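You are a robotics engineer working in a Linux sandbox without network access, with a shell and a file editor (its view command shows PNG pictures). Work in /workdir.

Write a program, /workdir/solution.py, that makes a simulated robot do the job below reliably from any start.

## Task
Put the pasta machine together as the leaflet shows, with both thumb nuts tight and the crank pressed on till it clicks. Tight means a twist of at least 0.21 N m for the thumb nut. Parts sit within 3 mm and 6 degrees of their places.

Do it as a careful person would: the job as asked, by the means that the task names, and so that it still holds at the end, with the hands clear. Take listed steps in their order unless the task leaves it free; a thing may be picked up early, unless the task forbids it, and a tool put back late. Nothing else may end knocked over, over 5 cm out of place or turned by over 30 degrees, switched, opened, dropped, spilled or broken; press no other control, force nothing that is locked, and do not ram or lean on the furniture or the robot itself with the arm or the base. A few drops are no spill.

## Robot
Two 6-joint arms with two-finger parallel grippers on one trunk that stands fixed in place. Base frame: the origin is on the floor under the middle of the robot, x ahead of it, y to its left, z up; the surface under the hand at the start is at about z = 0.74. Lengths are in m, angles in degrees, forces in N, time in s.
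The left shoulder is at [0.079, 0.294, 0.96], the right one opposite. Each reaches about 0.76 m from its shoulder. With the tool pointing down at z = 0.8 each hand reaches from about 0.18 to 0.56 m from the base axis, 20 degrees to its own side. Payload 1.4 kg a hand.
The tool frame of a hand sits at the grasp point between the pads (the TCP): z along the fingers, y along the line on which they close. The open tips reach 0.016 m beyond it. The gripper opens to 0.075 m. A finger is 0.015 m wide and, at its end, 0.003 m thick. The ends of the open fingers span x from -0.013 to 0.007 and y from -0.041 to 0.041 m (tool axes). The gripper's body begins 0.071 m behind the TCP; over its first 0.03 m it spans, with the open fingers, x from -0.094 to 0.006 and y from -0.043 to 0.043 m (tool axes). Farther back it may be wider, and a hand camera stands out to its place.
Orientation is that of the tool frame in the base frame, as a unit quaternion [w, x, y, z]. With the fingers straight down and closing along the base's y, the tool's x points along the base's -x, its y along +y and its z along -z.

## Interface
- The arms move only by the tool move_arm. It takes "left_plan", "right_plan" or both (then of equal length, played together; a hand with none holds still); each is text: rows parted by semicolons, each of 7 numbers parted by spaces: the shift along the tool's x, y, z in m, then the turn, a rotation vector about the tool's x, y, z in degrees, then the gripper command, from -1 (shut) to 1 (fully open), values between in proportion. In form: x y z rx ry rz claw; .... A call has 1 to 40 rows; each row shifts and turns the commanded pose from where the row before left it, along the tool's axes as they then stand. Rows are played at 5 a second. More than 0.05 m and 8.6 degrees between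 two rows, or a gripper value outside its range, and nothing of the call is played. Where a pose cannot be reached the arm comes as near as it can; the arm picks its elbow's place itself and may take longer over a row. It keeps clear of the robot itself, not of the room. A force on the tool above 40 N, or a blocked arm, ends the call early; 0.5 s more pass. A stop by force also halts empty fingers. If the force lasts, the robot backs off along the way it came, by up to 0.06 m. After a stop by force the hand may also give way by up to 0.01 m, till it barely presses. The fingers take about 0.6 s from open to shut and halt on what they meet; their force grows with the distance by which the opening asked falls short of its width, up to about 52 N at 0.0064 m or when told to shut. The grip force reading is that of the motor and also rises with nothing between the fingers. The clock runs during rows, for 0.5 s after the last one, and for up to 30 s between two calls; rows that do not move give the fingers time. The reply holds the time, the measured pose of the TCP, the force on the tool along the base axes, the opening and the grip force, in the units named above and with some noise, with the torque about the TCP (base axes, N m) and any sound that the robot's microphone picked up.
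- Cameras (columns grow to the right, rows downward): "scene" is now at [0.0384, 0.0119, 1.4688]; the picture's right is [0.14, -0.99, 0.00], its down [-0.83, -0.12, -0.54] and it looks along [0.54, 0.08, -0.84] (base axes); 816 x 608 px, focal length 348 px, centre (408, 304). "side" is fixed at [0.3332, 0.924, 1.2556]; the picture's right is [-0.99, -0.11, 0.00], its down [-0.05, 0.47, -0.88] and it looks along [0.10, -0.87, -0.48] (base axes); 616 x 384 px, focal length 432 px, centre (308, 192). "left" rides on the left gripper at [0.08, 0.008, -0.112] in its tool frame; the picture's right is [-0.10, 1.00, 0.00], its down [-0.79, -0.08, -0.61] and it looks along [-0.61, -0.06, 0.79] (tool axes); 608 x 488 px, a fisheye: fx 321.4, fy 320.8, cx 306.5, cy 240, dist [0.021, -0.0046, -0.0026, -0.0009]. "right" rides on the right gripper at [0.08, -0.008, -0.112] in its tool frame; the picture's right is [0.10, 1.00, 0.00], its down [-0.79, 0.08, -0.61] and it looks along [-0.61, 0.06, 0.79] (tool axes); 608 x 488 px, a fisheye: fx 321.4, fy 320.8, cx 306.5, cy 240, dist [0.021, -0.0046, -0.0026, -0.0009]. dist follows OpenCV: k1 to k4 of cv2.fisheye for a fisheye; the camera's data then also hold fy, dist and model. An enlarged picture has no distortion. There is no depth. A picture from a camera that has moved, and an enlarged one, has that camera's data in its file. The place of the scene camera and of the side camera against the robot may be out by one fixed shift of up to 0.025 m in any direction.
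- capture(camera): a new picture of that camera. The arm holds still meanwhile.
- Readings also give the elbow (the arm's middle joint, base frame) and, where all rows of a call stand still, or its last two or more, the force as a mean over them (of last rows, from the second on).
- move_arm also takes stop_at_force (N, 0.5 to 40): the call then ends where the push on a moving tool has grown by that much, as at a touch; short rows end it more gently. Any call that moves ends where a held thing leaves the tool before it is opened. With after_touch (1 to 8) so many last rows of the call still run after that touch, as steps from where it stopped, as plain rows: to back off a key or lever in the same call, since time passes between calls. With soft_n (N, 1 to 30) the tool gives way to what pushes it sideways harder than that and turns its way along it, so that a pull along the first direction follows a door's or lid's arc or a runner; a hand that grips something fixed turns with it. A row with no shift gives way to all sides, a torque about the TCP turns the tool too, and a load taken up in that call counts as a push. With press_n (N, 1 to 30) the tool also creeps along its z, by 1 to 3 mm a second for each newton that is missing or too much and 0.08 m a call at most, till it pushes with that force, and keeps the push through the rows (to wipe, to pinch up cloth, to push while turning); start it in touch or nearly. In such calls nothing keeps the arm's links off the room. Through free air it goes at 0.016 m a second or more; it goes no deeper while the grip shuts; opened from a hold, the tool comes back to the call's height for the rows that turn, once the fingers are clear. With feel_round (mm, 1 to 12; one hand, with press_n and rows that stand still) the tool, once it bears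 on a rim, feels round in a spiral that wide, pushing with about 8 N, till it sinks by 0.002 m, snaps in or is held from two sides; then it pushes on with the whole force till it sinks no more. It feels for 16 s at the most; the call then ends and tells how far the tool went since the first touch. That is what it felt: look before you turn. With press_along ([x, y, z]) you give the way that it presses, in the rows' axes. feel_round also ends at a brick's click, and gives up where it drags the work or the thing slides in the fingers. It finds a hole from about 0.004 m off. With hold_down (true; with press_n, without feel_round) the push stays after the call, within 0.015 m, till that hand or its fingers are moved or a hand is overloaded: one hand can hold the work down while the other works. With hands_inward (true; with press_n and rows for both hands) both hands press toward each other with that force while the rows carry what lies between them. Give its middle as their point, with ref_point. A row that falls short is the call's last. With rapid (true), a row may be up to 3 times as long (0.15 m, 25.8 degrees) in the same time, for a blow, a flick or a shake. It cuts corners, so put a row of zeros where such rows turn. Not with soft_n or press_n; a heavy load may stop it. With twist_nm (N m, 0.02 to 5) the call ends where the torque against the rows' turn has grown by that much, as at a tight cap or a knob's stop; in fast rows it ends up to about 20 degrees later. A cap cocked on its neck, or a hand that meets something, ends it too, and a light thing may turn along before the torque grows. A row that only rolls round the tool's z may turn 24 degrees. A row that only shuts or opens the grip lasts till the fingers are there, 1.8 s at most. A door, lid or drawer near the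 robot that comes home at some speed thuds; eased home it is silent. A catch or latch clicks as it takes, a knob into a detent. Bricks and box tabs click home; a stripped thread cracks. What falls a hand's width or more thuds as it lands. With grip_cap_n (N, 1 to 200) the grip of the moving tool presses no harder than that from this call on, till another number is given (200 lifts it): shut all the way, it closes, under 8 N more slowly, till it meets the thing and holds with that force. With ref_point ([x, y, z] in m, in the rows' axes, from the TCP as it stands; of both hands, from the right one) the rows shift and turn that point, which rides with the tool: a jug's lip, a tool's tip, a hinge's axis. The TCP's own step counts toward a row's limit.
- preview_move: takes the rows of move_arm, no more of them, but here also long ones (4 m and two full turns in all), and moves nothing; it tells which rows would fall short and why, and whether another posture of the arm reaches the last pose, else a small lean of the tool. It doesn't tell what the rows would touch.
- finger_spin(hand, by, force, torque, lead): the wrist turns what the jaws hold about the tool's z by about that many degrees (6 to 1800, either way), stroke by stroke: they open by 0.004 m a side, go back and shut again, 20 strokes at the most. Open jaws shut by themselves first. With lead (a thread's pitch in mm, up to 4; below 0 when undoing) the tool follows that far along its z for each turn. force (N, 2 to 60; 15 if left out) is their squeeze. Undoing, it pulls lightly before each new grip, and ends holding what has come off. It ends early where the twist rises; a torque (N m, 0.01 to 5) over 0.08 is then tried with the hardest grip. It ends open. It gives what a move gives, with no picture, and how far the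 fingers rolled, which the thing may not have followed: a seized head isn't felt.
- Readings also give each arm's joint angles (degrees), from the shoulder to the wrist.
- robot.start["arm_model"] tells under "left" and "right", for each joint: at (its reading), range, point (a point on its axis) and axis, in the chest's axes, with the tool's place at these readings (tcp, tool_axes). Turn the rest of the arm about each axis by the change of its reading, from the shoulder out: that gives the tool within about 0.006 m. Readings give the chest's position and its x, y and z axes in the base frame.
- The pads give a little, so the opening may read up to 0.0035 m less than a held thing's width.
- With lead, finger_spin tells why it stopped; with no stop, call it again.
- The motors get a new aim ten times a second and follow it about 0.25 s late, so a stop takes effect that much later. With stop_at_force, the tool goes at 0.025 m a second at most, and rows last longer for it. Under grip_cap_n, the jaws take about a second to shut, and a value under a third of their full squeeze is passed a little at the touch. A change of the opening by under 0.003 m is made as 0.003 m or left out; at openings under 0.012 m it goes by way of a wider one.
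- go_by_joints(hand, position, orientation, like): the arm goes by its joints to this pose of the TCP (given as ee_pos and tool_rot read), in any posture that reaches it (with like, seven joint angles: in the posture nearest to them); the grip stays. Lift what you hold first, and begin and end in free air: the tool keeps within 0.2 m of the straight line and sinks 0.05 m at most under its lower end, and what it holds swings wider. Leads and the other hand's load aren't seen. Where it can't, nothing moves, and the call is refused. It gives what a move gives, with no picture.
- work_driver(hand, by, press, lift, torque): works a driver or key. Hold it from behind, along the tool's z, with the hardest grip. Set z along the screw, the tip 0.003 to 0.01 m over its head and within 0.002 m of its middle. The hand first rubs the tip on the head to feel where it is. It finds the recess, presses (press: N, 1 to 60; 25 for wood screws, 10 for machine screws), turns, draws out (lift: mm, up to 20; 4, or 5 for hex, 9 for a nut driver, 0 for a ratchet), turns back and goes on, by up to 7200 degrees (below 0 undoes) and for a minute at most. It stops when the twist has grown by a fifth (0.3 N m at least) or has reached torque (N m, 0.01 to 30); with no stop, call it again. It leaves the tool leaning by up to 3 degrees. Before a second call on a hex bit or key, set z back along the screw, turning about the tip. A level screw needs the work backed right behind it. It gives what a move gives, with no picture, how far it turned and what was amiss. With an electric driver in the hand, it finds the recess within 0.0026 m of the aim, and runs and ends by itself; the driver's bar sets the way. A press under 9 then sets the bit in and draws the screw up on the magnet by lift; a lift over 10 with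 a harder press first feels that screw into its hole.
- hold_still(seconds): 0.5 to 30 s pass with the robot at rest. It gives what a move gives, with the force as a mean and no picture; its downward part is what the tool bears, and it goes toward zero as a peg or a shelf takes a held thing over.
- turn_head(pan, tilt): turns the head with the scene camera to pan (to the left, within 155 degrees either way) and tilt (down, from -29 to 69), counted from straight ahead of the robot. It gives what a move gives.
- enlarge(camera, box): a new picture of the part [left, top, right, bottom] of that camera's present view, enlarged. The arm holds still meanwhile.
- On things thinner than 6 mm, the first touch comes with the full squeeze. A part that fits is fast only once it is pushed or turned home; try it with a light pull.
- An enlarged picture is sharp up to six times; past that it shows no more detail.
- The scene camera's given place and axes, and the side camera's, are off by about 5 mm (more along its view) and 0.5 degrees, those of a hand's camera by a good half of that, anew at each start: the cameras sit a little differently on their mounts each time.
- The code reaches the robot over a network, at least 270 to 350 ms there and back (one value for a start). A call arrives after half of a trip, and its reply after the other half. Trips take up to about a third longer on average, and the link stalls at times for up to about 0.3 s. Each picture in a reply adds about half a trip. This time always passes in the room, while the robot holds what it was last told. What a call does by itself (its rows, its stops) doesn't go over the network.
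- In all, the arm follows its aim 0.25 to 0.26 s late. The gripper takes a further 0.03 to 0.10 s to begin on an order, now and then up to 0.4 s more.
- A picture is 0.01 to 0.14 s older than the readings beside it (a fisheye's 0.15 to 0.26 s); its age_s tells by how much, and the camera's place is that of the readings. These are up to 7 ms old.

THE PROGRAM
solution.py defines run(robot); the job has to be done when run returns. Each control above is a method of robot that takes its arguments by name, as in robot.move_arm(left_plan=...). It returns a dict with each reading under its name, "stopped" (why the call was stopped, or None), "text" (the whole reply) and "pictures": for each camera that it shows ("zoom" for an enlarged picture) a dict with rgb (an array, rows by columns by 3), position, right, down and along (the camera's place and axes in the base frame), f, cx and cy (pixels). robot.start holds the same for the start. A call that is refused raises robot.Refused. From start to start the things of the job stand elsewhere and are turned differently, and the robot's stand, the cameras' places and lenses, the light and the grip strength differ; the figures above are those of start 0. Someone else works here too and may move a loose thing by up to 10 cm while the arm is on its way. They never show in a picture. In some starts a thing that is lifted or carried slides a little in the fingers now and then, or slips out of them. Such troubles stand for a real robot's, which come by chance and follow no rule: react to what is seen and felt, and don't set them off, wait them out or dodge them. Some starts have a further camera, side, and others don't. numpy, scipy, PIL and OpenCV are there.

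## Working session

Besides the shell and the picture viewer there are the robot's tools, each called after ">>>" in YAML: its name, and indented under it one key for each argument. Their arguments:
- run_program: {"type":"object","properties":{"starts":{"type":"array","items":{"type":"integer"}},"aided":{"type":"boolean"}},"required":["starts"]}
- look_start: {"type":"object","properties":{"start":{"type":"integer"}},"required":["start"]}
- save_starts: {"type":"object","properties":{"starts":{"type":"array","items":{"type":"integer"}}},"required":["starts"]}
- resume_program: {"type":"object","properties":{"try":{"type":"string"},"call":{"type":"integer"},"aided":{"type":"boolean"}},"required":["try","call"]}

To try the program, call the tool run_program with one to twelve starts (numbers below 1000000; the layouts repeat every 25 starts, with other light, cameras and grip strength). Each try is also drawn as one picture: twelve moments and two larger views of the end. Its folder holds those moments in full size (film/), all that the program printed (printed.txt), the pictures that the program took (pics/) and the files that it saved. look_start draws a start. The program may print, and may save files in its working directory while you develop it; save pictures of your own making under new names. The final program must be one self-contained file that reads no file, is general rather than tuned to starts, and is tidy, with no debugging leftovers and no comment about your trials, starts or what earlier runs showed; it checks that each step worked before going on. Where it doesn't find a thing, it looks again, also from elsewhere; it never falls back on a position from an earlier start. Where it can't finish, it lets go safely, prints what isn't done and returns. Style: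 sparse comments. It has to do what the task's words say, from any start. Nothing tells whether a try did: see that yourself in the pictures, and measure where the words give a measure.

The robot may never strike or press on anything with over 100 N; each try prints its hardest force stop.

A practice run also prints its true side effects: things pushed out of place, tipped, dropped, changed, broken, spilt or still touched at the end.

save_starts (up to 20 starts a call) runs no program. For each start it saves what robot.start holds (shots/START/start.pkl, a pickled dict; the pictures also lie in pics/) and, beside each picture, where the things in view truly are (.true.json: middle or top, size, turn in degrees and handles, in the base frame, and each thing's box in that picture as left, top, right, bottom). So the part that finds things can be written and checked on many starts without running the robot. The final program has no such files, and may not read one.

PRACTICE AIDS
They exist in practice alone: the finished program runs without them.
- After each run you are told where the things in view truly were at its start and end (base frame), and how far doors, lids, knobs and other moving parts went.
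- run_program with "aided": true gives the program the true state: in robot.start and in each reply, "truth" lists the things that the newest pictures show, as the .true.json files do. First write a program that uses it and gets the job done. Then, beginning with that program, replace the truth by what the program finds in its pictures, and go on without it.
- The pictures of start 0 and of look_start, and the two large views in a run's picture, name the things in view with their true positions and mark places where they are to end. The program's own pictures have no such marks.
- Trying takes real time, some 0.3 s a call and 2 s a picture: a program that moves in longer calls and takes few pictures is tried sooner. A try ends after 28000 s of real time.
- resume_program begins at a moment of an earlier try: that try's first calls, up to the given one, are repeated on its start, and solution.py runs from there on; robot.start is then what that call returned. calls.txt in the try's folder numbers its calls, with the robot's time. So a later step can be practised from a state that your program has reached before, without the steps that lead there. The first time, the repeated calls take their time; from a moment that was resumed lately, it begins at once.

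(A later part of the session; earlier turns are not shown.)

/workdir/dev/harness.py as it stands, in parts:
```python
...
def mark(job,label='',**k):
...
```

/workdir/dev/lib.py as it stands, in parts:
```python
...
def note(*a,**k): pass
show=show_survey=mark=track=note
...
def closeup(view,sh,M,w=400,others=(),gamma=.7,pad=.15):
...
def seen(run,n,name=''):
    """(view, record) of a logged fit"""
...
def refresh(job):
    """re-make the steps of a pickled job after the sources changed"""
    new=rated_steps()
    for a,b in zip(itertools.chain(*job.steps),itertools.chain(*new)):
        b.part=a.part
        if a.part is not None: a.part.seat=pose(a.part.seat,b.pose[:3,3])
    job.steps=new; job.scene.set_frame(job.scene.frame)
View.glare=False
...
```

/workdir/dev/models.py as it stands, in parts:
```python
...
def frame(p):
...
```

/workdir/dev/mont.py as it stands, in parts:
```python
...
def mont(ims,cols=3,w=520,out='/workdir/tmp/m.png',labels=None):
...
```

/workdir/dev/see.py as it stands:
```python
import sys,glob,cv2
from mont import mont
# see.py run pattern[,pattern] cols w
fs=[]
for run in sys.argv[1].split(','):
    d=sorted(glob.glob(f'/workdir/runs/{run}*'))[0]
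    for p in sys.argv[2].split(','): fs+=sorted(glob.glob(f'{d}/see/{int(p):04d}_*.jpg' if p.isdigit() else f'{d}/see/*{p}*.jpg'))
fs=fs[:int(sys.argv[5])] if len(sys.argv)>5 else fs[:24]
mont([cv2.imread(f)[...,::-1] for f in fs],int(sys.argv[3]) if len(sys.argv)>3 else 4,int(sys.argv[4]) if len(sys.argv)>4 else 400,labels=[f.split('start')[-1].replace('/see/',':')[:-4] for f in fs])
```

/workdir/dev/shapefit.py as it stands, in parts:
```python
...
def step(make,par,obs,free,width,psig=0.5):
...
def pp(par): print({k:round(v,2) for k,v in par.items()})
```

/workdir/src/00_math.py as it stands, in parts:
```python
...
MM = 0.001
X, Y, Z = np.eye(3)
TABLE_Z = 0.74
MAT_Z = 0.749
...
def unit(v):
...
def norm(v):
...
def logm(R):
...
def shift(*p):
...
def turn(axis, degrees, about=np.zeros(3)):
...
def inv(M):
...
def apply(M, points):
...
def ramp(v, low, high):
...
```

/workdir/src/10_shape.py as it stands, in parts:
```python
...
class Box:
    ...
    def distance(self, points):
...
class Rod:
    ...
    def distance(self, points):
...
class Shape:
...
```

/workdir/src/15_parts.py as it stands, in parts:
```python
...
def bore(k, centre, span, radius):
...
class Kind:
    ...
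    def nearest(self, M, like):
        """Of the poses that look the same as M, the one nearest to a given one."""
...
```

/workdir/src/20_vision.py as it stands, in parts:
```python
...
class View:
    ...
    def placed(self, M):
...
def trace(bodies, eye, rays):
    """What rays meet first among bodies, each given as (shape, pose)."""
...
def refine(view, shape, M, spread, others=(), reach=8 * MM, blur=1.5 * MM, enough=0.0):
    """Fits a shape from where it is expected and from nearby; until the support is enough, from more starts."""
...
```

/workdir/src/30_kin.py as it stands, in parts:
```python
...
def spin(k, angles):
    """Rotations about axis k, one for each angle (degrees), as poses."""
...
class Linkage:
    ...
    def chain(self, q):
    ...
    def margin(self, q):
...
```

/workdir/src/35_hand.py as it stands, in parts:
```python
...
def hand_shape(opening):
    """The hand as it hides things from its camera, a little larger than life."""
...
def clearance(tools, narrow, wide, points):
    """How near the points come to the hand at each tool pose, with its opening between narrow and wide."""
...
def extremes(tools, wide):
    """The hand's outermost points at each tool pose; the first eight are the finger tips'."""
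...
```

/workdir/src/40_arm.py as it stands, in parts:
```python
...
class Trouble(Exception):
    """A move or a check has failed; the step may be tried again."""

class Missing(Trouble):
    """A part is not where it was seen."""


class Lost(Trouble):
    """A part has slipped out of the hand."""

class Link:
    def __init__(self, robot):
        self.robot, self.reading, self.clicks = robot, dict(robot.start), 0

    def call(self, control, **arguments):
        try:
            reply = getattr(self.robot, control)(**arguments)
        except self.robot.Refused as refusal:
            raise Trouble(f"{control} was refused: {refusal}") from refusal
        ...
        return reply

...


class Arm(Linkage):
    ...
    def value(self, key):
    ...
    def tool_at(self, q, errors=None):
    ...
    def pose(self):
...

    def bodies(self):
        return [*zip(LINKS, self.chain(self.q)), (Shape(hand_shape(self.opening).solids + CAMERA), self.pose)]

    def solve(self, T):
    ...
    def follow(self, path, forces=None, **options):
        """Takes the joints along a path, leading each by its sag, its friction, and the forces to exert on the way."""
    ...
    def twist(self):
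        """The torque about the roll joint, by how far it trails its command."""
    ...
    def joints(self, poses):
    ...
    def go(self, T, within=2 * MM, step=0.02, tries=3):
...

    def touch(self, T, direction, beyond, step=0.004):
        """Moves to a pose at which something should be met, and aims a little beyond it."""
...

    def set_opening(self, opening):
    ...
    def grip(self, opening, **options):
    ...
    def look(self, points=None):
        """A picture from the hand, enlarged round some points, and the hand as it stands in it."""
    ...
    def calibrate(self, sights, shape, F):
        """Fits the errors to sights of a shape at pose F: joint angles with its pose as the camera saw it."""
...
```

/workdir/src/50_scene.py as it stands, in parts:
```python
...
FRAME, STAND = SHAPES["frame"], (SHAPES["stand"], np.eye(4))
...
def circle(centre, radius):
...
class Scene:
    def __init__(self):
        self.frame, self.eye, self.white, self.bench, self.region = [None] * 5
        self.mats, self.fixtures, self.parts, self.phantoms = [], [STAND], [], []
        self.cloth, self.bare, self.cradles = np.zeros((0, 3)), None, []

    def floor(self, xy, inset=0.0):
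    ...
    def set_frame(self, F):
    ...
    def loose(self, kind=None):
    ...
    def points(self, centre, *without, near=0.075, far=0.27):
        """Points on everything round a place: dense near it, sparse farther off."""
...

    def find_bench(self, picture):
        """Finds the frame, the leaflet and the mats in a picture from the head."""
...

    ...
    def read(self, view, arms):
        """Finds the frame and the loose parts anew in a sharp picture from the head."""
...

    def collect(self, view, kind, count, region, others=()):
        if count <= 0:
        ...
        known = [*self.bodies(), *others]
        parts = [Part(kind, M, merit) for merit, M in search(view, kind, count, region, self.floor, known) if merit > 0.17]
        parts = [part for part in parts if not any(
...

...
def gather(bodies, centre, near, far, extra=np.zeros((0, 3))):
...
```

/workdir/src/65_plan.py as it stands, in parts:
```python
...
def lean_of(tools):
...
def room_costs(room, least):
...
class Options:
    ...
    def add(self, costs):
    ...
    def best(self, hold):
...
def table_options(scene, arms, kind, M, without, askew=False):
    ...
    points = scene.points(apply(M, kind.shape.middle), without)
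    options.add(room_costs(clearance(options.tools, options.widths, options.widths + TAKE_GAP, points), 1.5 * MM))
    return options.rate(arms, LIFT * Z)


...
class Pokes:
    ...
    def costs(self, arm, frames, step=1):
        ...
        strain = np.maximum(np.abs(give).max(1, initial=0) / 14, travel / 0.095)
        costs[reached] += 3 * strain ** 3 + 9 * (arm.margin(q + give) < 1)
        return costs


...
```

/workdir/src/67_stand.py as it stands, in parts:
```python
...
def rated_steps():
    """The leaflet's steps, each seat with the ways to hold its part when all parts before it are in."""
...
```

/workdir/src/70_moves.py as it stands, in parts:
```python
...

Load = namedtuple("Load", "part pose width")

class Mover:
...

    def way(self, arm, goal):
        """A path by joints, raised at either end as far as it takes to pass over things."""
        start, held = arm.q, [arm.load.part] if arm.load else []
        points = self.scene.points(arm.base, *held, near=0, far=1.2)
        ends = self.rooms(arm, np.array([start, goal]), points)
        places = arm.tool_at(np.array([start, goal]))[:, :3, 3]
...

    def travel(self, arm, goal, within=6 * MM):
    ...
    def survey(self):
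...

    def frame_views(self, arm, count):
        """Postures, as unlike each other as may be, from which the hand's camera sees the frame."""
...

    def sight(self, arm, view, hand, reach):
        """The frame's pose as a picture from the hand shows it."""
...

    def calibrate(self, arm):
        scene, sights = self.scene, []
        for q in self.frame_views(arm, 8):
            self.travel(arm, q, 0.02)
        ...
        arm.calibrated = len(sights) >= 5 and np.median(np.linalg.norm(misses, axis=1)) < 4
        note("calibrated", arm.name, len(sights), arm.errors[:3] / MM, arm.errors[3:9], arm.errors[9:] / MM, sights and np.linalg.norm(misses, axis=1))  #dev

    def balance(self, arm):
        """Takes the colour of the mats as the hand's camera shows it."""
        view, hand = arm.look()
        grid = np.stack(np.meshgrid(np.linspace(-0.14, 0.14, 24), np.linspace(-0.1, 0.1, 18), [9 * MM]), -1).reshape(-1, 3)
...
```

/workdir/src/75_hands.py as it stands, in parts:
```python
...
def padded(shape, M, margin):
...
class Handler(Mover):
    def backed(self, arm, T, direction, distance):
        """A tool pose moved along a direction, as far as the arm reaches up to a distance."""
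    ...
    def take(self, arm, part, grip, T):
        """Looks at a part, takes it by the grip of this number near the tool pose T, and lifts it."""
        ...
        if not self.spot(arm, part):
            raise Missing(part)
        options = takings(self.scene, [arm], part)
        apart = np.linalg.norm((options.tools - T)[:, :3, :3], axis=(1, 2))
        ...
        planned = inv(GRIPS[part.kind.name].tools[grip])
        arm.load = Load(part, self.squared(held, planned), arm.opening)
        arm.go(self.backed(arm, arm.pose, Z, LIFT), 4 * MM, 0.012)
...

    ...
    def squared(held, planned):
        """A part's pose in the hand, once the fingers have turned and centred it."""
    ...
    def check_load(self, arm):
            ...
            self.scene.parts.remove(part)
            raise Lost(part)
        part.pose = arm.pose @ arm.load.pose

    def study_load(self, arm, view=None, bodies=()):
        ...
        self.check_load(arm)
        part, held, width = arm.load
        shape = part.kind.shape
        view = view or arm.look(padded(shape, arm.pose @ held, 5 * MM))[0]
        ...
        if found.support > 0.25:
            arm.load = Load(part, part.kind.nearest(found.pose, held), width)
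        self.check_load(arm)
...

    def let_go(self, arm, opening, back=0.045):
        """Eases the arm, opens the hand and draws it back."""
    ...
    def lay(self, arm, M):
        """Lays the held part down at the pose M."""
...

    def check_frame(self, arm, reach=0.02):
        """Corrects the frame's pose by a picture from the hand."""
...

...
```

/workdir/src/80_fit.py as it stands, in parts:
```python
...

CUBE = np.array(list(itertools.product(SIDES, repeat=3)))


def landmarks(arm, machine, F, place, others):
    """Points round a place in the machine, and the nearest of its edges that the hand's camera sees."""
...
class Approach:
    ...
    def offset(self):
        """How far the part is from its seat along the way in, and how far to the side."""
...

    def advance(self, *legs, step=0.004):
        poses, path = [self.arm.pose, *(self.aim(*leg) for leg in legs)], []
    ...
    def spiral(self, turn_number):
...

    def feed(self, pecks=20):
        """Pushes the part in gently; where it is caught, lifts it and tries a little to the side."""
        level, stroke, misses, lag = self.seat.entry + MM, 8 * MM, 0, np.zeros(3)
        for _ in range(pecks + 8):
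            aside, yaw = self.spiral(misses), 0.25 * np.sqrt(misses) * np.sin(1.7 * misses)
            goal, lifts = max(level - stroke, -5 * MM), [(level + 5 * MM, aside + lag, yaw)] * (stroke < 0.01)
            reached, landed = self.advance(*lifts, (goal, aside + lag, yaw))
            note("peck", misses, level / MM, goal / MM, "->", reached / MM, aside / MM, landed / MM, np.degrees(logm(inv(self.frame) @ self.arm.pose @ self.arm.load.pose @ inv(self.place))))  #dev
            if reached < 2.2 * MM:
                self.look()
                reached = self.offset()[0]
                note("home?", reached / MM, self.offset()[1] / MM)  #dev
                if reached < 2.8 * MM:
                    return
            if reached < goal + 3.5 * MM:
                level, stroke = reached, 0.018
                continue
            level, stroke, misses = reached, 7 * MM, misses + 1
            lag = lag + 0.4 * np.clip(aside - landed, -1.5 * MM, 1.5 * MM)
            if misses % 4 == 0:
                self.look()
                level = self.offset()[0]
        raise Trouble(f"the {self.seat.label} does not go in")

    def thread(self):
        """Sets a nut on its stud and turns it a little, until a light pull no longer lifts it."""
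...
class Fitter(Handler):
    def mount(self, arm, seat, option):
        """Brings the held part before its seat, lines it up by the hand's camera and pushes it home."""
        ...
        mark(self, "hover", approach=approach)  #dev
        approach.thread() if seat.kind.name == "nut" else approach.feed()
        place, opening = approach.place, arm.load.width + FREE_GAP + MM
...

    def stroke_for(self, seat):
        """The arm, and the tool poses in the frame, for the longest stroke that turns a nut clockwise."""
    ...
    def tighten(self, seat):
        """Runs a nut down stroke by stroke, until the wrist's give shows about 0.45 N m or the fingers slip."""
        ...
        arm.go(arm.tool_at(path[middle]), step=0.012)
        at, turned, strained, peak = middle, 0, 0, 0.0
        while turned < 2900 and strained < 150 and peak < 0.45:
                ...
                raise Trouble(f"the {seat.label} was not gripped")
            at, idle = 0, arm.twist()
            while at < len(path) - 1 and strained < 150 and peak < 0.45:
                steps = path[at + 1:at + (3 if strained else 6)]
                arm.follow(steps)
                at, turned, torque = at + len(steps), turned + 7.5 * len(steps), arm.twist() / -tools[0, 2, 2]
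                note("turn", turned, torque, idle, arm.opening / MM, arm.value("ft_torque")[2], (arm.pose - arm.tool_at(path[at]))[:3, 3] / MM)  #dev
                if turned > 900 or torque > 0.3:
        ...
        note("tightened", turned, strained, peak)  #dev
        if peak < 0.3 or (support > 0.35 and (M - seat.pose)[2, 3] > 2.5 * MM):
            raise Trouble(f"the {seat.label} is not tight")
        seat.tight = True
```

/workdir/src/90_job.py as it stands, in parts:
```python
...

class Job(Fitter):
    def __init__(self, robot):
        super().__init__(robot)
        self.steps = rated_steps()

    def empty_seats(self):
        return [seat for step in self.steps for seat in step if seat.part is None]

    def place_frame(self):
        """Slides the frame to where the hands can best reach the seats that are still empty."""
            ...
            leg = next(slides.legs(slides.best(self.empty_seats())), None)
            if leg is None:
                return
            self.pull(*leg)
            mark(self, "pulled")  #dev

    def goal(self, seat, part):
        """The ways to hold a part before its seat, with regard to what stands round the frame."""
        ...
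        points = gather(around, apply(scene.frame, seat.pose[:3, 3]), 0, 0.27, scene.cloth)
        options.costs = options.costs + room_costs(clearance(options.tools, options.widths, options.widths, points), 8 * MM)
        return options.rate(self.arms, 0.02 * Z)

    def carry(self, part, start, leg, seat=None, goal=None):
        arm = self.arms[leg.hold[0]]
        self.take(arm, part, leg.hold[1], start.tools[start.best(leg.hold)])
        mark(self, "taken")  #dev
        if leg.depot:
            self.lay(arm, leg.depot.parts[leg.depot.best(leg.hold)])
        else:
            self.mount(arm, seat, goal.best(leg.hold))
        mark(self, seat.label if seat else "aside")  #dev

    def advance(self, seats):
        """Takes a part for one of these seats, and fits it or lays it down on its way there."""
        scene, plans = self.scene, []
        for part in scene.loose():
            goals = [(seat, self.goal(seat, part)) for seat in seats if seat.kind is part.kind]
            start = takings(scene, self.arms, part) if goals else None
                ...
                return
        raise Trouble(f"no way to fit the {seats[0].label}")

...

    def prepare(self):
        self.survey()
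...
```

```bash
cd /workdir; cat > dev/ed.py <<'EOF'
def sub(f,a,b,n=1):
    f='/workdir/src/'+f if not f.startswith('/') else f
    s=open(f).read(); assert a in s,(f,a); open(f,'w').write(s.replace(a,b,n))
def between(f,a,b,new):
    f='/workdir/src/'+f if not f.startswith('/') else f
    s=open(f).read(); i=s.index(a); j=s.index(b,i+1) if b else len(s); open(f,'w').write(s[:i]+new+s[j:])
EOF
cd dev; python3 - <<'EOF'
from ed import *
sub('65_plan.py','''        costs[reached] += 3 * strain ** 3 + 9 * (arm.margin(q + give) < 1)
''','''        wrists = np.min([STAND[0].distance(M[:, :3, 3]) for M in arm.chain(q)[3:5]], 0)
        costs[reached] += 3 * strain ** 3 + 9 * (arm.margin(q + give) < 1) + room_costs(wrists, 0.06)
''')
sub('40_arm.py','''    def bodies(self):
        return [*zip(LINKS, self.chain(self.q)), (Shape(hand_shape(self.opening).solids + CAMERA), self.pose)]
''','''    def bodies(self, q=None):
        q = self.q if q is None else q
        return [*zip(LINKS, self.chain(q)), (Shape(hand_shape(self.opening).solids + CAMERA), self.tool_at(q))]
''')
between('40_arm.py','class Missing(Trouble)','class Link:','')
sub('40_arm.py','''    def touch(self, T, direction''','''    def bear(self, q, force, rows=2):
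        """Pushes with the finger tips from a posture."""
        return self.follow([q] * rows, [[(force, TIP)]] * rows)

    def touch(self, T, direction''')
# scene
sub('50_scene.py','''        self.mats, self.fixtures, self.parts, self.phantoms = [], [STAND], [], []
''','''        self.mats, self.fixtures, self.parts, self.phantoms, self.failures = [], [STAND], [], [], []
''')
sub('50_scene.py','''    def find_bench(self, picture):''','''    def shunned(self, tools):
        """The cost of tool poses for being like ones that have failed."""
        costs = np.zeros(len(tools))
        for T in self.failures:
            apart = np.linalg.norm((tools - T)[:, :3] * [1, 1, 1, 25], axis=(1, 2))
            costs += 4 * (1 - ramp(apart, 0.2, 0.9))
        return costs

    def find_bench(self, picture):''')
sub('50_scene.py','''    def collect(self, view, kind, count, region, others=()):''','''    def collect(self, view, kind, count, region, others, least=0.17):''')
sub('50_scene.py','if merit > 0.17]','if merit > least]')
sub('65_plan.py','''options.widths + TAKE_GAP, points), 1.5 * MM))
    return options.rate''','''options.widths + TAKE_GAP, points), 1.5 * MM))
    return options.add(scene.shunned(options.tools)).rate''')
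# moves
sub('70_moves.py','Load = namedtuple("Load", "part pose width")','Load = namedtuple("Load", "part pose width tool_before part_before")')
sub('70_moves.py','''    def way(self, arm, goal):''','''    def way(self, arm, goal, others=()):''')
sub('70_moves.py','''        points = self.scene.points(arm.base, *held, near=0, far=1.2)
''','''        points = np.vstack([self.scene.points(arm.base, *held, near=0, far=1.2), gather(others, arm.base, 0, 1.2)])
''')
between('70_moves.py','    def frame_views(self','    def sight(self','''    def views(self, arm, middle, count):
        """Postures, as unlike each other as may be, from which the hand's camera sees a point."""
        random, n = np.random.default_rng(len(self.scene.failures)), 6000
        toward = unit(np.c_[random.uniform(-1.3, 1.3, (n, 2)), -np.ones(n)])
        distances = random.uniform(0.23, 0.42, n)
        right = unit(np.cross(random.normal(size=(n, 3)), toward))
        cameras = np.tile(np.eye(4), (n, 1, 1))
        cameras[:, :3] = np.stack([right, np.cross(toward, right), toward, middle - toward * distances[:, None]], -1)
        tools = cameras @ spin(0, random.uniform(-28, -12, n)) @ spin(1, random.uniform(-15, 15, n)) @ inv(arm.mount)
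        q, margins = arm.solve(tools)
        good = (margins > 12) & (extremes(tools, FULL_GAP)[..., 2].min(1) > TABLE_Z + 0.21) & (lean_of(tools) < 60)
        good &= trace(self.scene.bodies() if count == 1 else [], middle, -toward)[3] < 0
        good[good] = clearance(tools[good], FULL_GAP, FULL_GAP, gather(self.scene.fixtures, middle, 0, 0.6)) > 0.025
        q, chosen = q[good], []
        near = np.exp(-8 * distances[good])
        for _ in range(count if len(q) >= count else 0):
            apart = [np.linalg.norm((q - other) * [2, 1.5, 1.5, 1, 1.3, 0.6], axis=1) for other in chosen]
            chosen.append(q[np.argmax(near * (np.min(apart, 0) if apart else 1 / (9 + lean_of(tools[good]))))])
        return chosen[:1] + sorted(chosen[1:], key=lambda q: q[5])

    def hunt(self, kind):
        """Looks for a part with the hands' cameras, first where the head's view is blocked."""
        scene, eye, spots = self.scene, self.scene.eye[:3, 3], []
        corner, across, along = scene.region[0], scene.region[1] - scene.region[0], scene.region[3] - scene.region[0]
        for u, v in itertools.product(*(np.linspace(0.07, norm(side) - 0.07, int(norm(side) / 0.17) + 1) for side in (across, along))):
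            spot = np.r_[corner + u * unit(across) + v * unit(along), MAT_Z + 0.01]
            ring = np.c_[circle(spot, 0.06), np.full(24, spot[2])]
            hidden = np.mean(trace(scene.bodies(), eye, unit(ring - eye))[3] >= 0)
            spots.append((norm(spot[:2] - scene.region.mean(0)) / 2 - hidden - (scene.floor(spot) > TABLE_Z) / 2, spot))
        scene.phantoms = []
        for _, spot in sorted(spots, key=lambda entry: entry[0]):
            arms = sorted(self.arms, key=lambda arm: norm(arm.base - spot))
            for arm, q in itertools.islice(((arm, q) for arm in arms for q in self.views(arm, spot, 1)), 1):
                arm.claw = 1.0
                self.travel(arm, q, 0.02)
                view, hand = arm.look(spot + 0.12 * CUBE * (1, 1, 0.2))
                found = scene.collect(view, kind, 1, circle(spot, 0.14), [hand], 0.33)
                show("hunt", view, [part.body for part in found], [hand], kind.name, spot, [part.merit for part in found])  #dev
                if found:
                    return
        raise Trouble(f"no {kind.name} was found")

''')
sub('70_moves.py','''        scene, sights = self.scene, []
        for q in self.frame_views(arm, 8):''','''        scene, sights, arm.errors = self.scene, [], np.zeros(15)
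        for q in self.views(arm, apply(scene.frame, FRAME.middle), 8):''')
sub('70_moves.py','''sights and np.linalg.norm(misses, axis=1))  #dev
''','''sights and np.linalg.norm(misses, axis=1))  #dev
        if not arm.calibrated:
            scene.failures.append(arm.pose)
            raise Trouble(f"the {arm.name} hand's camera does not agree with the head's")
''')
sub('80_fit.py','CUBE = np.array(list(itertools.product(SIDES, repeat=3)))\n\n\n','')
sub('00_math.py','TABLE_Z = 0.74','CUBE = np.array(list(itertools.product((-1, 1), repeat=3)))\nTABLE_Z = 0.74')
# hands
sub('75_hands.py','''            raise Missing(part)
''','''            self.scene.phantoms.append((part.kind, part.middle))
            raise Trouble(f"the {part.kind.name} is not where it was seen")
''')
sub('75_hands.py','Load(part, self.squared(held, planned), arm.opening)','Load(part, self.squared(held, planned), arm.opening, arm.pose, like)')
sub('75_hands.py','raise Lost(part)','raise Trouble(f"the {part.kind.name} has slipped out of the hand")')
sub('75_hands.py','        part, held, width = arm.load\n','        part, held = arm.load[:2]\n')
sub('75_hands.py','arm.load = Load(part, part.kind.nearest(found.pose, held), width)','arm.load = arm.load._replace(pose=part.kind.nearest(found.pose, held))')
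sub('75_hands.py','''    def check_frame(self''','''    def put_back(self, arm):
        """Lays the held part down where it was taken from."""
        self.check_load(arm)
        load = arm.load
        M, skin = load.tool_before @ load.pose, load.part.kind.shape.skin()
        self.lay(arm, shift(Z * (apply(load.part_before, skin)[:, 2].min() - apply(M, skin)[:, 2].min())) @ M)

    def check_frame(self''')
# fit
between('80_fit.py','    def feed(self','    def thread(self','''    def feed(self, pecks=20):
        """Pushes the part in gently; where it is caught, lifts it and tries a little to the side."""
        level, stroke, misses, lag, stop = self.seat.entry + MM, 8 * MM, 0, np.zeros(3), self.seat.stop
        for _ in range(pecks + 8):
            aside, yaw = self.spiral(misses), 0.25 * np.sqrt(misses) * np.sin(1.7 * misses)
            goal, lifts = max(level - stroke, -5 * MM), [(level + 5 * MM, aside + lag, yaw)] * (stroke < 0.01)
            reached, landed = self.advance(*lifts, (goal, aside + lag, yaw))
            note("peck", misses, level / MM, goal / MM, "->", reached / MM, aside / MM, landed / MM, np.degrees(logm(inv(self.frame) @ self.arm.pose @ self.arm.load.pose @ inv(self.place))))  #dev
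            if reached < 1.2 * stop + 2.2 * MM:
                self.look()
                reached = self.offset()[0]
                note("home?", reached / MM, self.offset()[1] / MM)  #dev
                if reached < 1.2 * stop + 2.8 * MM:
                    return
            if reached < goal + 3.5 * MM:
                level, stroke = reached, 0.018
                continue
            level, stroke, misses = reached, 7 * MM, misses + 1
            lag = lag + 0.4 * np.clip(aside - landed, -1.5 * MM, 1.5 * MM)
            if misses % 4 == 0:
                self.look()
                level = self.offset()[0]
        raise Trouble(f"the {self.seat.label} does not go in")

''')
between('80_fit.py','        approach.thread() if seat.kind','    def stroke_for','''        clicks = self.link.clicks
        try:
            approach.thread() if seat.kind.name == "nut" else approach.feed()
        except Trouble:
            if arm.load:
                approach.advance((seat.entry + 0.014, approach.offset()[1]))
            raise
        place, opening = approach.place, arm.load.width + FREE_GAP + MM
        arm.load = None
        arm.follow([arm.q])
        if seat.kind.name == "crank":
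            place, opening = seat.pose, 0.04
        part.seat, seat.part = place, part
        seat.fast = not seat.stop or (seat.kind.name == "crank" and self.link.clicks > clicks)
        self.scene.set_frame(approach.frame)
        self.let_go(arm, opening)
        self.inspect(arm, seat, seat.stop)

    def inspect(self, arm, seat, expected=0.0):
        """The frame's pose, and a fitted part's pose in it, as the hand's camera shows them, and the support for that."""
        part, shape, F = seat.part, seat.kind.shape, self.scene.frame
        machine, others = self.scene.machine(F, part)
        place, play = shift(seat.way * expected) @ part.seat, 1 + (seat.kind.name == "crank")
        around = landmarks(arm, machine, F, seat.pose[:3, 3], [(shape, F @ place), *others])
        view, hand = arm.look(np.vstack([around, padded(shape, F @ place, 5 * MM)]))
        G = refine(view, machine, F, (3, 3, play ** 2 / 2, 0.2, 0.2, 1), [hand, (shape, F @ place), *others], 5 * MM * play, 1.2 * MM).pose
        others = [hand, (machine, G), *self.scene.machine(G, part)[1]]
        found = refine(view, shape, G @ place, play * np.r_[[1.5] * 2, 2.5, [3] * 3], others, 6 * MM * play, MM, 0.4)
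        M = seat.kind.nearest(inv(G) @ found.pose, part.seat)
        show("seated", view, [(shape, found.pose), (machine, G)], [hand, *others[2:]], seat.label, found.support, (M - part.seat)[:3, 3] / MM, np.degrees(logm(M @ inv(part.seat))))  #dev
        return G, M, found.support

''')
sub('80_fit.py','''                steps = path[at + 1:at + (3 if strained else 6)]
''','''                steps = path[at + 1:at + (3 if torque > 0.15 else 6)]
''')
sub('80_fit.py','at, idle = 0, arm.twist()','at = 0')
sub('80_fit.py','torque, idle, arm','torque, arm')
sub('80_fit.py','at, turned, strained, peak = middle, 0, 0, 0.0','at, turned, strained, torque, peak = middle, 0, 0, 0.0, 0.0')
sub('80_fit.py','(M - seat.pose)[2, 3] > 2.5 * MM','(M - seat.pose)[2, 3] > 3.8 * MM')
sub('80_fit.py','        seat.tight = True\n','''        seat.fast = True

    def poke(self, pokes, arm, others=()):
        """The cost of the arm's best way to push, and its tool pose in the frame."""
        scene, F = self.scene, self.scene.frame
        tools, costs = F @ pokes.tools, pokes.costs(arm, F[None])[0]
        around = gather([*scene.fixtures, *(part.body for part in scene.loose()), *others], F[:3, 3], 0, 0.6, scene.cloth)
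        few = np.argsort(costs + scene.shunned(tools))[:min(np.isfinite(costs).sum(), 60)]
        for rank, i in enumerate(few):
            bodies = arm.bodies(arm.solve(tools[i])[0])[1:]
            room = min(shape.distance(apply(inv(M), around)).min() for shape, M in bodies)
            if room > (0.04 if others else 0.012):
                return costs[i] + rank / 20, pokes.tools[i]
        return np.inf, None

    def brace(self, arm, other):
        """Holds the machine down with the shut fingers, if they can get at it beside the other arm."""
        tool = self.poke(BRACES, arm, other.bodies())[1]
        if tool is None:
            return False
        T = self.scene.frame @ tool
        arm.set_opening(0)
        arm.run(self.way(arm, arm.joints(self.backed(arm, T, Z, 0.03)), other.bodies()), 2 * MM)
        arm.touch(T, -Z, 6 * MM)
        q = arm.q
        for share in (0.5, 1):
            stopped = arm.bear(q, share * BRACES.force)
            note("brace", arm.name, share, stopped, (arm.pose - T)[:3, 3] / MM, arm.value("ft_force"))  #dev
        return True

    def ease(self, arm, away):
        arm.follow(np.linspace(arm.command - arm.sag, arm.q, 5)[1:])
        arm.go(self.backed(arm, arm.pose, away, 0.035), 8 * MM, 0.012)

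    def press(self, seat):
        """Pushes the crank on with the finger tips, ever harder, until it clicks."""
        scene, clicks = self.scene, self.link.clicks
        ways = [self.poke(PRESSES, arm) for arm in self.arms]
        side = int(np.argmin([cost for cost, _ in ways]))
        arm, other, tool = self.arms[side], self.arms[1 - side], ways[side][1]
        if tool is None:
            raise Trouble("no hand can press the crank on")
        scene.failures.append(scene.frame @ tool)
        arm.claw = 1.0
        self.travel(arm, arm.joints(self.backed(arm, scene.frame @ tool, scene.frame[:3, 0], 0.045)), 3 * MM)
        G, M, support = self.inspect(arm, seat, seat.stop)
        out, braced = G[:3, 0], False
        T = shift(out * seat.stop) @ G @ tool
        arm.grip(0)
        arm.go(shift(0.012 * out) @ T, 1.5 * MM, 0.012)
        arm.touch(T, -out, 6 * MM)
        try:
            braced, q = self.brace(other, arm), arm.q
            for force in range(6, 37, 3):
                stopped = arm.bear(q, -force * out)
                moved = (arm.pose - T)[:3, 3] @ G[:3, :3]
                note("press", force, stopped, moved / MM, self.link.clicks, arm.value("ft_force") @ G[:3, :3], (arm.command - arm.read))  #dev
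                if self.link.clicks > clicks or stopped or norm(moved[1:]) > 9 * MM or moved[0] < -0.025:
                    break
        finally:
            self.ease(arm, out)
            if braced:
                self.ease(other, Z)
        arm.grip(FULL_GAP)
        _, M, support = self.inspect(arm, seat)
        if self.link.clicks == clicks and not (support > 0.35 and (M - seat.pose)[0, 3] < 2.5 * MM):
            raise Trouble("the crank has not clicked")
        seat.fast = True
''')
# job
between('90_job.py','class Job(Fitter)','    def empty_seats','''class Job(Fitter):
    def __init__(self, robot):
        super().__init__(robot)
        self.steps, self.surveyed, self.placed = rated_steps(), False, False

    def open_seats(self):
        return [[seat for seat in step if not seat.fast] for step in self.steps if not all(seat.fast for seat in step)]

''')
sub('90_job.py','''            if leg is None:
                return
''','''            if leg is None:
                break
''')
sub('90_job.py','''            mark(self, "pulled")  #dev
''','''            mark(self, "pulled")  #dev
        self.placed = True
''')
sub('90_job.py','''points), 8 * MM)
        return options.rate''','''points), 8 * MM)
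        options.costs += scene.shunned(options.tools)
        return options.rate''')
between('90_job.py','    def carry(self','    def advance(self','''    def carry(self, part, start, leg, seat=None, goal=None):
        arm, tool = self.arms[leg.hold[0]], start.tools[start.best(leg.hold)]
        try:
            self.take(arm, part, leg.hold[1], tool)
            mark(self, "taken")  #dev
            onward = leg.depot or goal
            option = onward.best(leg.hold)
            tool = onward.tools[option]
            self.lay(arm, onward.parts[option]) if leg.depot else self.mount(arm, seat, option)
        except Trouble:
            self.scene.failures.append(tool)
            raise
        mark(self, "laid" if leg.depot else seat.label)  #dev

''')
sub('90_job.py','''        raise Trouble(f"no way to fit the {seats[0].label}")''','''        unseen = [seat.kind for seat in seats if not scene.loose(seat.kind)]
        if unseen:
            return self.hunt(unseen[0])
        self.placed = False
        raise Trouble(f"no way to fit the {seats[0].label}")''')
between('90_job.py','    def prepare(self',None,'''    def proceed(self):
        """Does the next thing that the state of the job asks for."""
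        seats = self.open_seats()[0]
        slack = [seat for seat in seats if seat.part]
        for arm in self.arms:
            if arm.load:
                return self.put_back(arm)
        if not self.surveyed:
            self.survey()
            self.surveyed = True
        for arm in self.arms:
            if not arm.calibrated:
                self.calibrate(arm)
                mark(self, "calibrated")  #dev
        if not self.placed:
            self.place_frame()
        elif not slack:
            self.advance(seats)
        elif slack[0].kind.name == "nut":
            self.tighten(slack[0])
            mark(self, "tightened")  #dev
        else:
            self.press(slack[0])

    def assemble(self):
        setbacks, left = 0, None
        while self.open_seats() and setbacks < 12:
            try:
                self.proceed()
            except Trouble as trouble:
                print(f"Setback: {trouble}.")
                note("SETBACK", trouble)  #dev
                setbacks, self.surveyed = setbacks + 1, False
            if left != sum(map(len, self.open_seats())):
                setbacks, left = 0, sum(map(len, self.open_seats()))

    def retire(self):
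        """Lays down what is held and takes the hands away."""
        for arm in self.arms:
            for action in [self.put_back] * bool(arm.load) + [self.park]:
                try:
                    action(arm)
                except Trouble as trouble:
                    print(f"Setback: {trouble}.")


def run(robot):
    job = Job(robot)
    job.assemble()
    job.retire()
    undone = [seat.label for seat in itertools.chain(*job.open_seats())]
    print("Not done: " + ", ".join(undone) + "." if undone else "The pasta machine is assembled.")
''')
sub('/workdir/dev/lib.py','        b.part=a.part\n','        b.part=a.part; b.fast=getattr(a,"fast",a.part is not None and b.label!="crank")\n')
sub('/workdir/dev/lib.py','    job.steps=new;','    job.scene.__dict__.setdefault("failures",[]); job.link.__dict__.setdefault("clicks",0); job.__dict__.setdefault("placed",True); job.__dict__.setdefault("surveyed",True)\n    job.steps=new;')
EOF
cd ..; python3 dev/build.py "refresh(job); job.assemble(); job.retire()" 032_start0 898
```

```text
(no output)
```

>>> resume_program:
  try: "032_start0"
  call: 898

```text
start 0: the program ran to its end; ended at 1824 s after 65 calls; force stops 0; side effects: none; picture: runs/037_start0/film.png
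truly, at the start (base frame, m): pasta machine frame middle [0.523, 0.063, 0.823], turned -84.0 degrees; drive roller middle [0.452, 0.382, 0.769], turned 1.0 degrees; smooth roller middle [0.514, 0.39, 0.769], turned 1.0 degrees; grooved roller middle [0.576, 0.391, 0.769], turned 1.0 degrees; grooved roller middle [0.638, 0.392, 0.769], turned 1.0 degrees; gear middle [0.372, 0.493, 0.764], turned 1.0 degrees; gear middle [0.373, 0.441, 0.764], turned 1.0 degrees; gear middle [0.374, 0.389, 0.764], turned 1.0 degrees; gear middle [0.375, 0.337, 0.764], turned 1.0 degrees; bearing block middle [0.562, -0.267, 0.763], turned -104.0 degrees; bearing block middle [0.412, -0.158, 0.763], turned 140.0 degrees; bearing block middle [0.34, -0.199, 0.763], turned 123.0 degrees; bearing block middle [0.35, -0.097, 0.754], turned 16.0 degrees; keeper bar middle [0.611, -0.121, 0.756], turned -117.0 degrees; keeper bar middle [0.674, -0.321, 0.756], turned 156.0 degrees; feed table middle [0.482, -0.18, 0.763], turned -90.0 degrees
truly, at the end (base frame, m): pasta machine frame middle [0.429, 0.077, 0.823], turned -106.0 degrees; drive roller middle [0.44, 0.052, 0.82], turned -16.0 degrees; smooth roller middle [0.442, 0.059, 0.851], turned 164.0 degrees; grooved roller middle [0.373, 0.077, 0.82], turned -16.0 degrees; grooved roller middle [0.372, 0.077, 0.851], turned -16.0 degrees; gear middle [0.394, 0.154, 0.85], turned -16.0 degrees; bearing block middle [0.46, 0.122, 0.872], turned -106.0 degrees; bearing block middle [0.355, 0.014, 0.872], turned 74.0 degrees; bearing block middle [0.424, -0.005, 0.872], turned 74.0 degrees; bearing block middle [0.391, 0.141, 0.872], turned -106.0 degrees; keeper bar middle [0.39, 0.005, 0.889], turned -106.0 degrees; keeper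 bar middle [0.426, 0.131, 0.889], turned 74.0 degrees; feed table middle [0.499, 0.041, 0.829], turned -106.0 degrees; gear guard middle [0.436, 0.168, 0.824], turned -106.0 degrees; thumb nut middle [0.425, 0.131, 0.904], turned -97.0 degrees; thumb nut middle [0.389, 0.004, 0.904], turned 175.0 degrees
```

```bash
cd /workdir; cat runs/037*/log.txt | cut -c1-200; rm -f tmp/m.png; python3 dev/see.py 037 aim,seated 4 480
```

```text
898 plan crank [0.47 -0.32 0.76] 1.59 (1 9) False
901 SEE spot crank 0.38 0.48 [-0.14 -6.53 -0.42] 2.86
903 at grip [-0.16 0.82 0.80] [0.81 0.14 0.01 -0.55 0.05 0.84]
904 gripped 20.60 21.00 [-0.32 1.32 1.68]
905 lifted 20.60 [0.72 -0.57 0.47 -0.74 0.04 0.72] [-3.50 0.00 -2.20]
905 MARK taken t=1698 real=18 cpu=7
909 SEE held crank 0.48 [0.74 1.31 -1.43] [-2.45 2.16 -0.70]
909 SEE aim 0.41 [-1.24 2.60 -0.73] [0.35 0.01 0.61]
914 hover 28.50 [0.00 -1.27 -0.01] [0.98 0.63 -1.22 -1.85 0.59 1.27]
915 SEE held crank 0.48 [0.74 -0.06 -1.03] [0.25 1.14 0.42]
915 SEE aim 0.41 [1.24 0.56 -0.28] [0.06 -0.16 0.03]
915 MARK hover t=1714 real=52 cpu=17
916 peck 0 20.50 12.50 -> 29.14 [0.00 0.00 0.00] [0.00 -1.90 -3.04] [-0.84 -2.90 0.20]
917 peck 1 29.14 22.14 -> 28.36 [0.00 0.37 -0.41] [0.00 -1.14 -2.71] [0.21 -1.08 0.44]
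918 peck 2 28.36 21.36 -> 28.65 [0.00 -0.77 0.07] [0.00 -3.27 -2.03] [-0.93 -1.59 0.07]
919 peck 3 28.65 21.65 -> 27.99 [0.00 0.76 0.58] [0.00 -0.06 -0.95] [-0.56 -1.36 0.37]
920 SEE held crank 0.49 [0.23 0.02 -0.29] [-0.06 -0.07 -0.16]
920 SEE aim 0.33 [-0.90 -0.70 0.20] [-0.09 -0.09 0.05]
921 peck 4 27.44 20.44 -> 28.71 [-0.00 -0.19 -1.08] [0.00 1.74 -2.30] [0.02 -1.49 0.29]
922 peck 5 28.71 21.71 -> 28.81 [0.00 -0.66 1.04] [0.00 1.21 0.91] [0.35 -1.18 0.10]
923 peck 6 28.81 21.81 -> 27.64 [0.00 1.30 -0.35] [0.00 0.26 1.11] [-0.76 -1.32 0.23]
924 peck 7 27.64 20.64 -> 28.63 [-0.00 -1.29 -0.67] [0.00 0.44 -3.15] [-0.49 -1.60 -0.07]
925 SEE held crank 0.49 [0.08 0.00 -0.11] [-0.06 0.02 -0.03]
925 SEE aim 0.40 [0.37 1.04 -0.32] [0.07 0.06 -0.12]
926 peck 8 29.85 22.85 -> 19.10 [0.00 0.53 1.46] [0.00 3.04 5.21] [1.51 0.33 -0.14]
927 peck 8 19.10 1.10 -> 11.54 [0.00 0.53 1.46] [0.00 3.16 5.11] [1.09 -1.47 -0.20]
928 peck 9 11.54 4.54 -> 10.83 [0.00 0.63 -1.53] [0.00 1.62 4.63] [0.54 -0.92 -0.12]
929 SEE held crank 0.45 [0.35 0.05 -0.08] [0.36 0.07 0.11]
929 SEE aim 0.32 [-1.08 0.18 -0.08] [0.01 -0.00 -0.12]
929 home? 10.97 [0.00 2.75 4.49]
933 SEE seated crank 0.47 [14.40 2.52 3.54] [6.13 6.60 3.77]
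933 MARK crank t=1762 real=224 cpu=32
936 SEE seated crank 0.39 [6.58 5.98 -0.15] [2.24 1.90 -6.08]
945 brace left 0.50 None [-0.12 1.01 -3.41] [0.90 -0.70 11.30]
946 brace left 1 None [-0.29 1.33 -4.98] [0.50 -1.30 19.60]
947 press 6 None [-7.11 -0.62 2.63] 0 [-0.32 1.14 -2.51] [1.36 0.70 -0.80 -1.87 -1.45 1.27]
948 press 9 None [-7.32 0.09 3.55] 0 [0.22 -1.19 -0.89] [1.30 0.44 -0.59 -2.52 -1.54 1.75]
949 press 12 None [-8.13 0.24 3.37] 0 [4.21 0.53 -0.50] [1.71 0.57 -0.91 -2.54 -1.88 1.51]
950 press 15 None [-8.49 0.34 3.53] 0 [4.89 0.31 0.10] [2.24 0.47 -1.19 -3.17 -2.34 1.73]
951 press 18 None [-8.98 0.31 3.26] 0 [9.11 0.44 0.40] [2.74 0.30 -1.49 -3.71 -2.70 1.81]
952 press 21 None [-9.43 0.29 3.43] 0 [11.68 -0.62 -0.30] [3.26 0.20 -1.77 -4.32 -3.14 1.91]
953 press 24 None [-9.99 0.44 3.68] 0 [14.32 -1.14 -0.29] [3.76 0.09 -2.06 -4.78 -3.56 2.04]
954 press 27 None [-10.58 0.59 3.75] 0 [16.10 -0.44 -0.20] [4.26 -0.04 -2.35 -5.31 -3.91 2.01]
955 press 30 None [-11.84 0.81 4.23] 1 [18.90 -0.09 -2.10] [4.68 -0.16 -2.71 -5.32 -4.14 1.82]
961 SEE seated crank 0.46 [-1.23 4.34 0.93] [0.62 1.58 -5.48]
963 MARK end t=1824 real=359 cpu=38
963 mem 186
```

View /workdir/tmp/m.png

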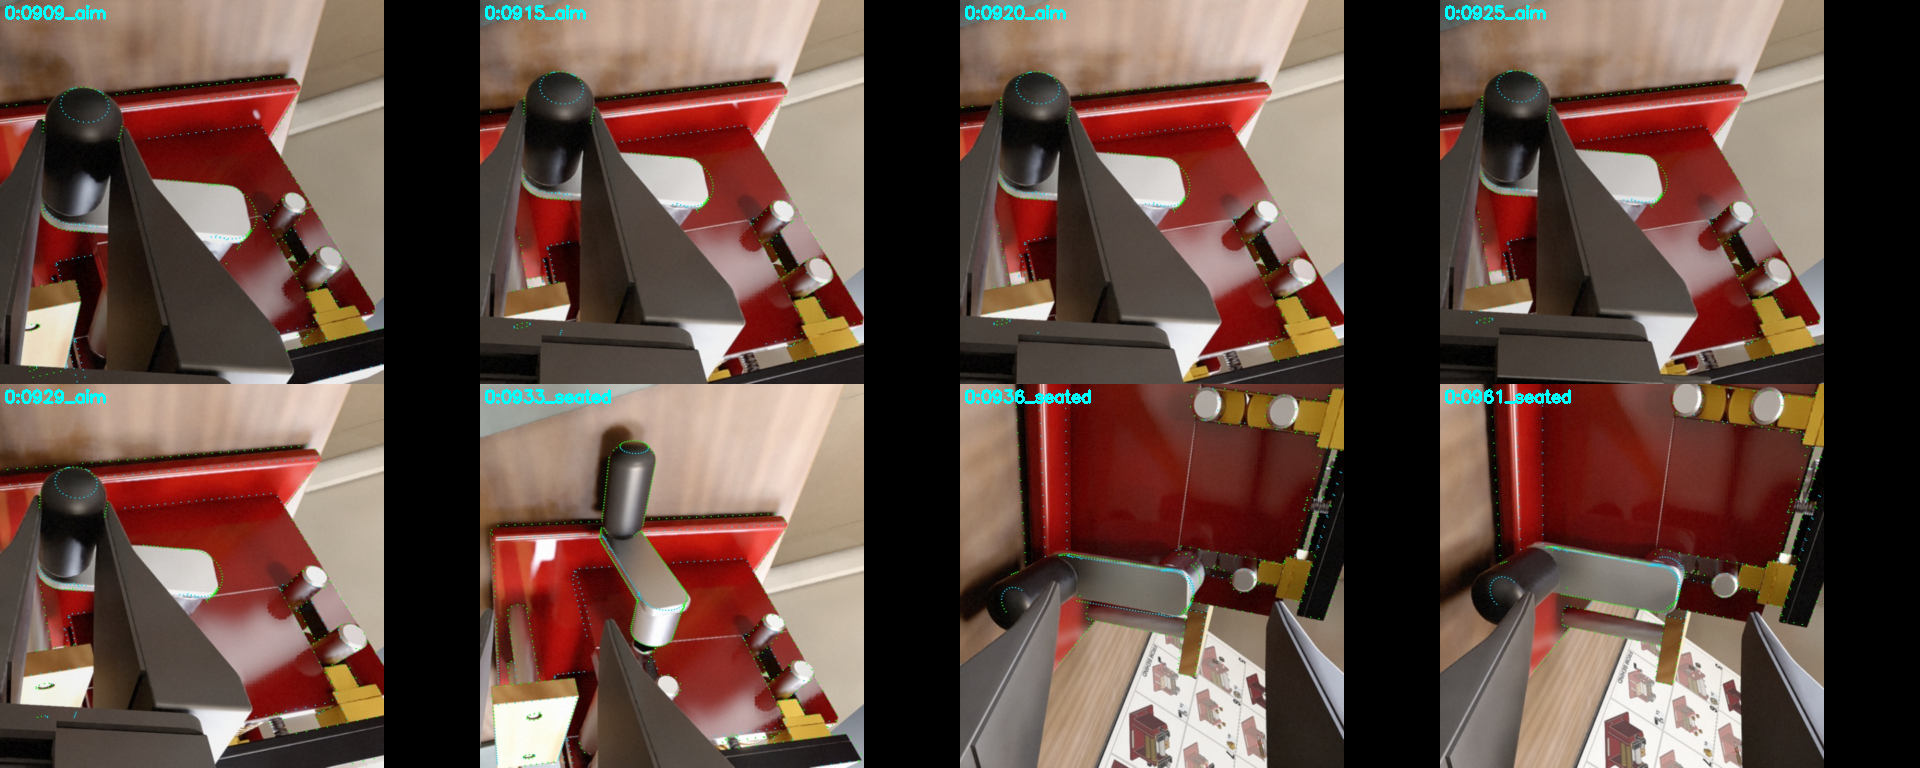

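```bash
cd /workdir/dev; cat > fit_crank.py <<'EOF'
from shapefit import *
job,_=load('../runs/031_start0/ck/865.pkl'); sc=job.scene
def crank(p):
    L,a,b,r,R,k,e=p['L'],p['a'],p['b'],p['r'],p['R'],p['k'],p['ex']
    return Shape([Rod(0,(0,0),(0,a),p['hub'],STEEL),bore(0,(0,0),(0,2),p['bore']),Box((a,b),(-r,r),(-L-e+k,e-k),STEEL,.5),Box((a,b),(k-r,r-k),(-L-e,e),STEEL,.5),
      *(Rod(0,(s*(r-k),z),(a,b),k,STEEL) for z in(e-k,-L-e+k) for s in SIDES),
      Rod(0,(0,-L),(b,p['c']),(p['r0'],R),BLACK,(False,False)),Rod(0,(0,-L),(p['c'],p['d']),R,BLACK,(False,False)),Rod(0,(0,-L),(p['d'],p['e']),(R,p['r1']),BLACK,(False,True))])
par=dict(L=52,a=20.9,b=25.4,r=11,R=10.9,hub=10.8,bore=7.8,c=30.2,d=64.8,e=69.4,r0=7.8,r1=6.4,k=8,ex=10.5); obs=[]; m,oth=sc.machine(sc.frame)
for run,n,name,lev in(('035',940,'free',99),('035',948,'tip',99),('035',953,'tip',99),('037',961,'seated',99),('037',933,'seated',107),('036',928,'free',107),('036',934,'tip',107),('036',937,'tip',107),('037',936,'seated',107)):
    v,rec=seen(run,n,name); hand=rec['others'][:1]; M=shift(lev*MM,.0175,.0798)
    f=refine(v,m,sc.frame,(4,4,4,.7,.7,1),hand+oth+[(crank(par),sc.frame@M)],8*MM,1.2*MM,.6)
    v=v.placed(inv(f.pose)@v.pose); o=[(s,inv(f.pose)@N) for s,N in hand]+[(m,UPRIGHT)]
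    g=refine(v,crank(par),M,(3,4,.5,9,2,2),o,6*MM,1.2*MM,.6); print(n,round(f.support,2),(f.pose-sc.frame)[:3,3]/MM,round(g.support,2),g.pose[:3,3]/MM,np.degrees(logm(g.pose)))
    A=pose(turn(X,np.degrees(logm(g.pose))[0]),M[:3,3]); obs.append([v,g.pose,(1.5,.5,.3,3,1,1) if lev==99 else (3,1,.6,3,3,3),o,A])
c=sc.loose()[0]
for n in(879,882,885,888):
    v,rec=seen('032',n,'crank'); f=refine(v,crank(par),c.pose,(6,6,3,2,2,5),rec['others'],12*MM,1.5*MM,.5); obs.append([v,f.pose,(9,9,9,3,3,3),rec['others'],f.pose.copy()])
for run,n in(('033',914),('037',915),('037',929)):
    v,rec=seen(run,n,'held'); M=rec['items'][0][1]; f=refine(v,crank(par),M,(4,4,4,3,3,3),rec['others'],6*MM,1.5*MM,.55); obs.append([v,f.pose,(9,9,9,3,3,3),rec['others'],f.pose.copy()])
for w in(1.5,1.2,1,1,.7,.7,.5,.5,.3,.3,.3,.3,.3,.3,.3): sup=step(crank,par,obs,list(par),w)
print(sup); pp(par)
for o in obs[:9]: print(o[1][:3,3]/MM,np.degrees(logm(o[1])))
for o in obs[9:13]: print((apply(o[1],crank(par).skin())[:,2].min()-MAT_Z)/MM)
for o in obs[13:]: print(apply(o[1],[[0,0,0],[.04,0,-par['L']*MM]]).ravel()/MM)
mont([closeup(o[0],crank(par),o[1],400,o[3]) for o in obs],4,400)
EOF
rm -f ../tmp/m.png; python3 fit_crank.py
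```

```text
940 0.44 [-0.5749  1.8775 -2.4426] 0.5 [99.4265 17.8569 79.7521] [ 4.546  -0.112  -0.0911]
948 0.4 [ 2.8237  2.5094 -4.4689] 0.58 [102.7698  17.9616  79.8005] [ 4.3855 -0.1364  0.1643]
953 0.32 [ 0.1749  1.7623 -1.3244] 0.42 [98.2391 17.5634 79.7358] [ 4.5923  0.3413 -0.0874]
961 0.42 [ 3.7031  3.033  -3.1355] 0.4 [102.2798  16.7757  81.0283] [0.9368 1.7713 0.674 ]
933 0.4 [-1.4019  2.2597 -1.0727] 0.36 [109.3622  18.3877  80.4343] [8.1577 3.838  2.254 ]
928 0.43 [-2.6048  2.4653 -0.1853] 0.26 [110.4981  19.5754  81.2287] [7.7834 3.3056 1.2236]
934 0.42 [ 2.1613  3.7943 -2.676 ] 0.51 [113.0997  18.4386  80.0194] [3.9033 1.1096 1.2387]
937 0.37 [ 1.1019  0.8593 -1.7428] 0.27 [110.6509  17.0537  80.0254] [2.1297 1.0469 0.6271]
936 0.41 [ 3.6808  3.1407 -3.644 ] 0.41 [103.9795  24.6336  75.9303] [ 1.0913 -3.5757 -4.545 ]
[0.48, 0.57, 0.44, 0.4, 0.39, 0.29, 0.53, 0.29, 0.33, 0.48, 0.41, 0.57, 0.39, 0.53, 0.52, 0.49]
{'L': 51.88, 'a': 20.83, 'b': 25.18, 'r': 11.03, 'R': 10.64, 'hub': 10.84, 'bore': 7.88, 'c': 30.07, 'd': 64.36, 'e': 68.38, 'r0': 7.58, 'r1': 7.58, 'k': 8.09, 'ex': 9.86}
[99.1817 17.6758 79.4598] [ 4.699  -0.736  -0.0919]
[102.7569  17.6443  80.0253] [4.4103 0.2974 0.771 ]
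[98.4286 17.4713 79.8823] [ 4.8146  0.1761 -0.2654]
[101.694   17.3415  80.0989] [0.3904 0.6501 0.2071]
[109.4203  17.723   81.5928] [7.2549 5.8124 3.219 ]
[111.297   19.8498  81.8966] [6.8196 5.3542 0.816 ]
[112.6667  17.9686  80.2464] [4.0868 3.3771 2.269 ]
[110.868   17.2544  79.9338] [ 2.6374  1.1462 -0.0757]
[112.899   19.7771  79.1535] [ 3.8176  0.9566 -2.738 ]
-3.092035623478151
-4.482636837954357
-3.2670153372234
0.16129960954691658
[-46.6039  53.2307  23.6831  -8.2578   1.2198  12.9141]
[-48.1277  53.0036  23.5214  -9.6476   1.2333  12.0914]
[-47.3787  53.3145  22.9858  -9.2776   1.2053  11.8294]
```

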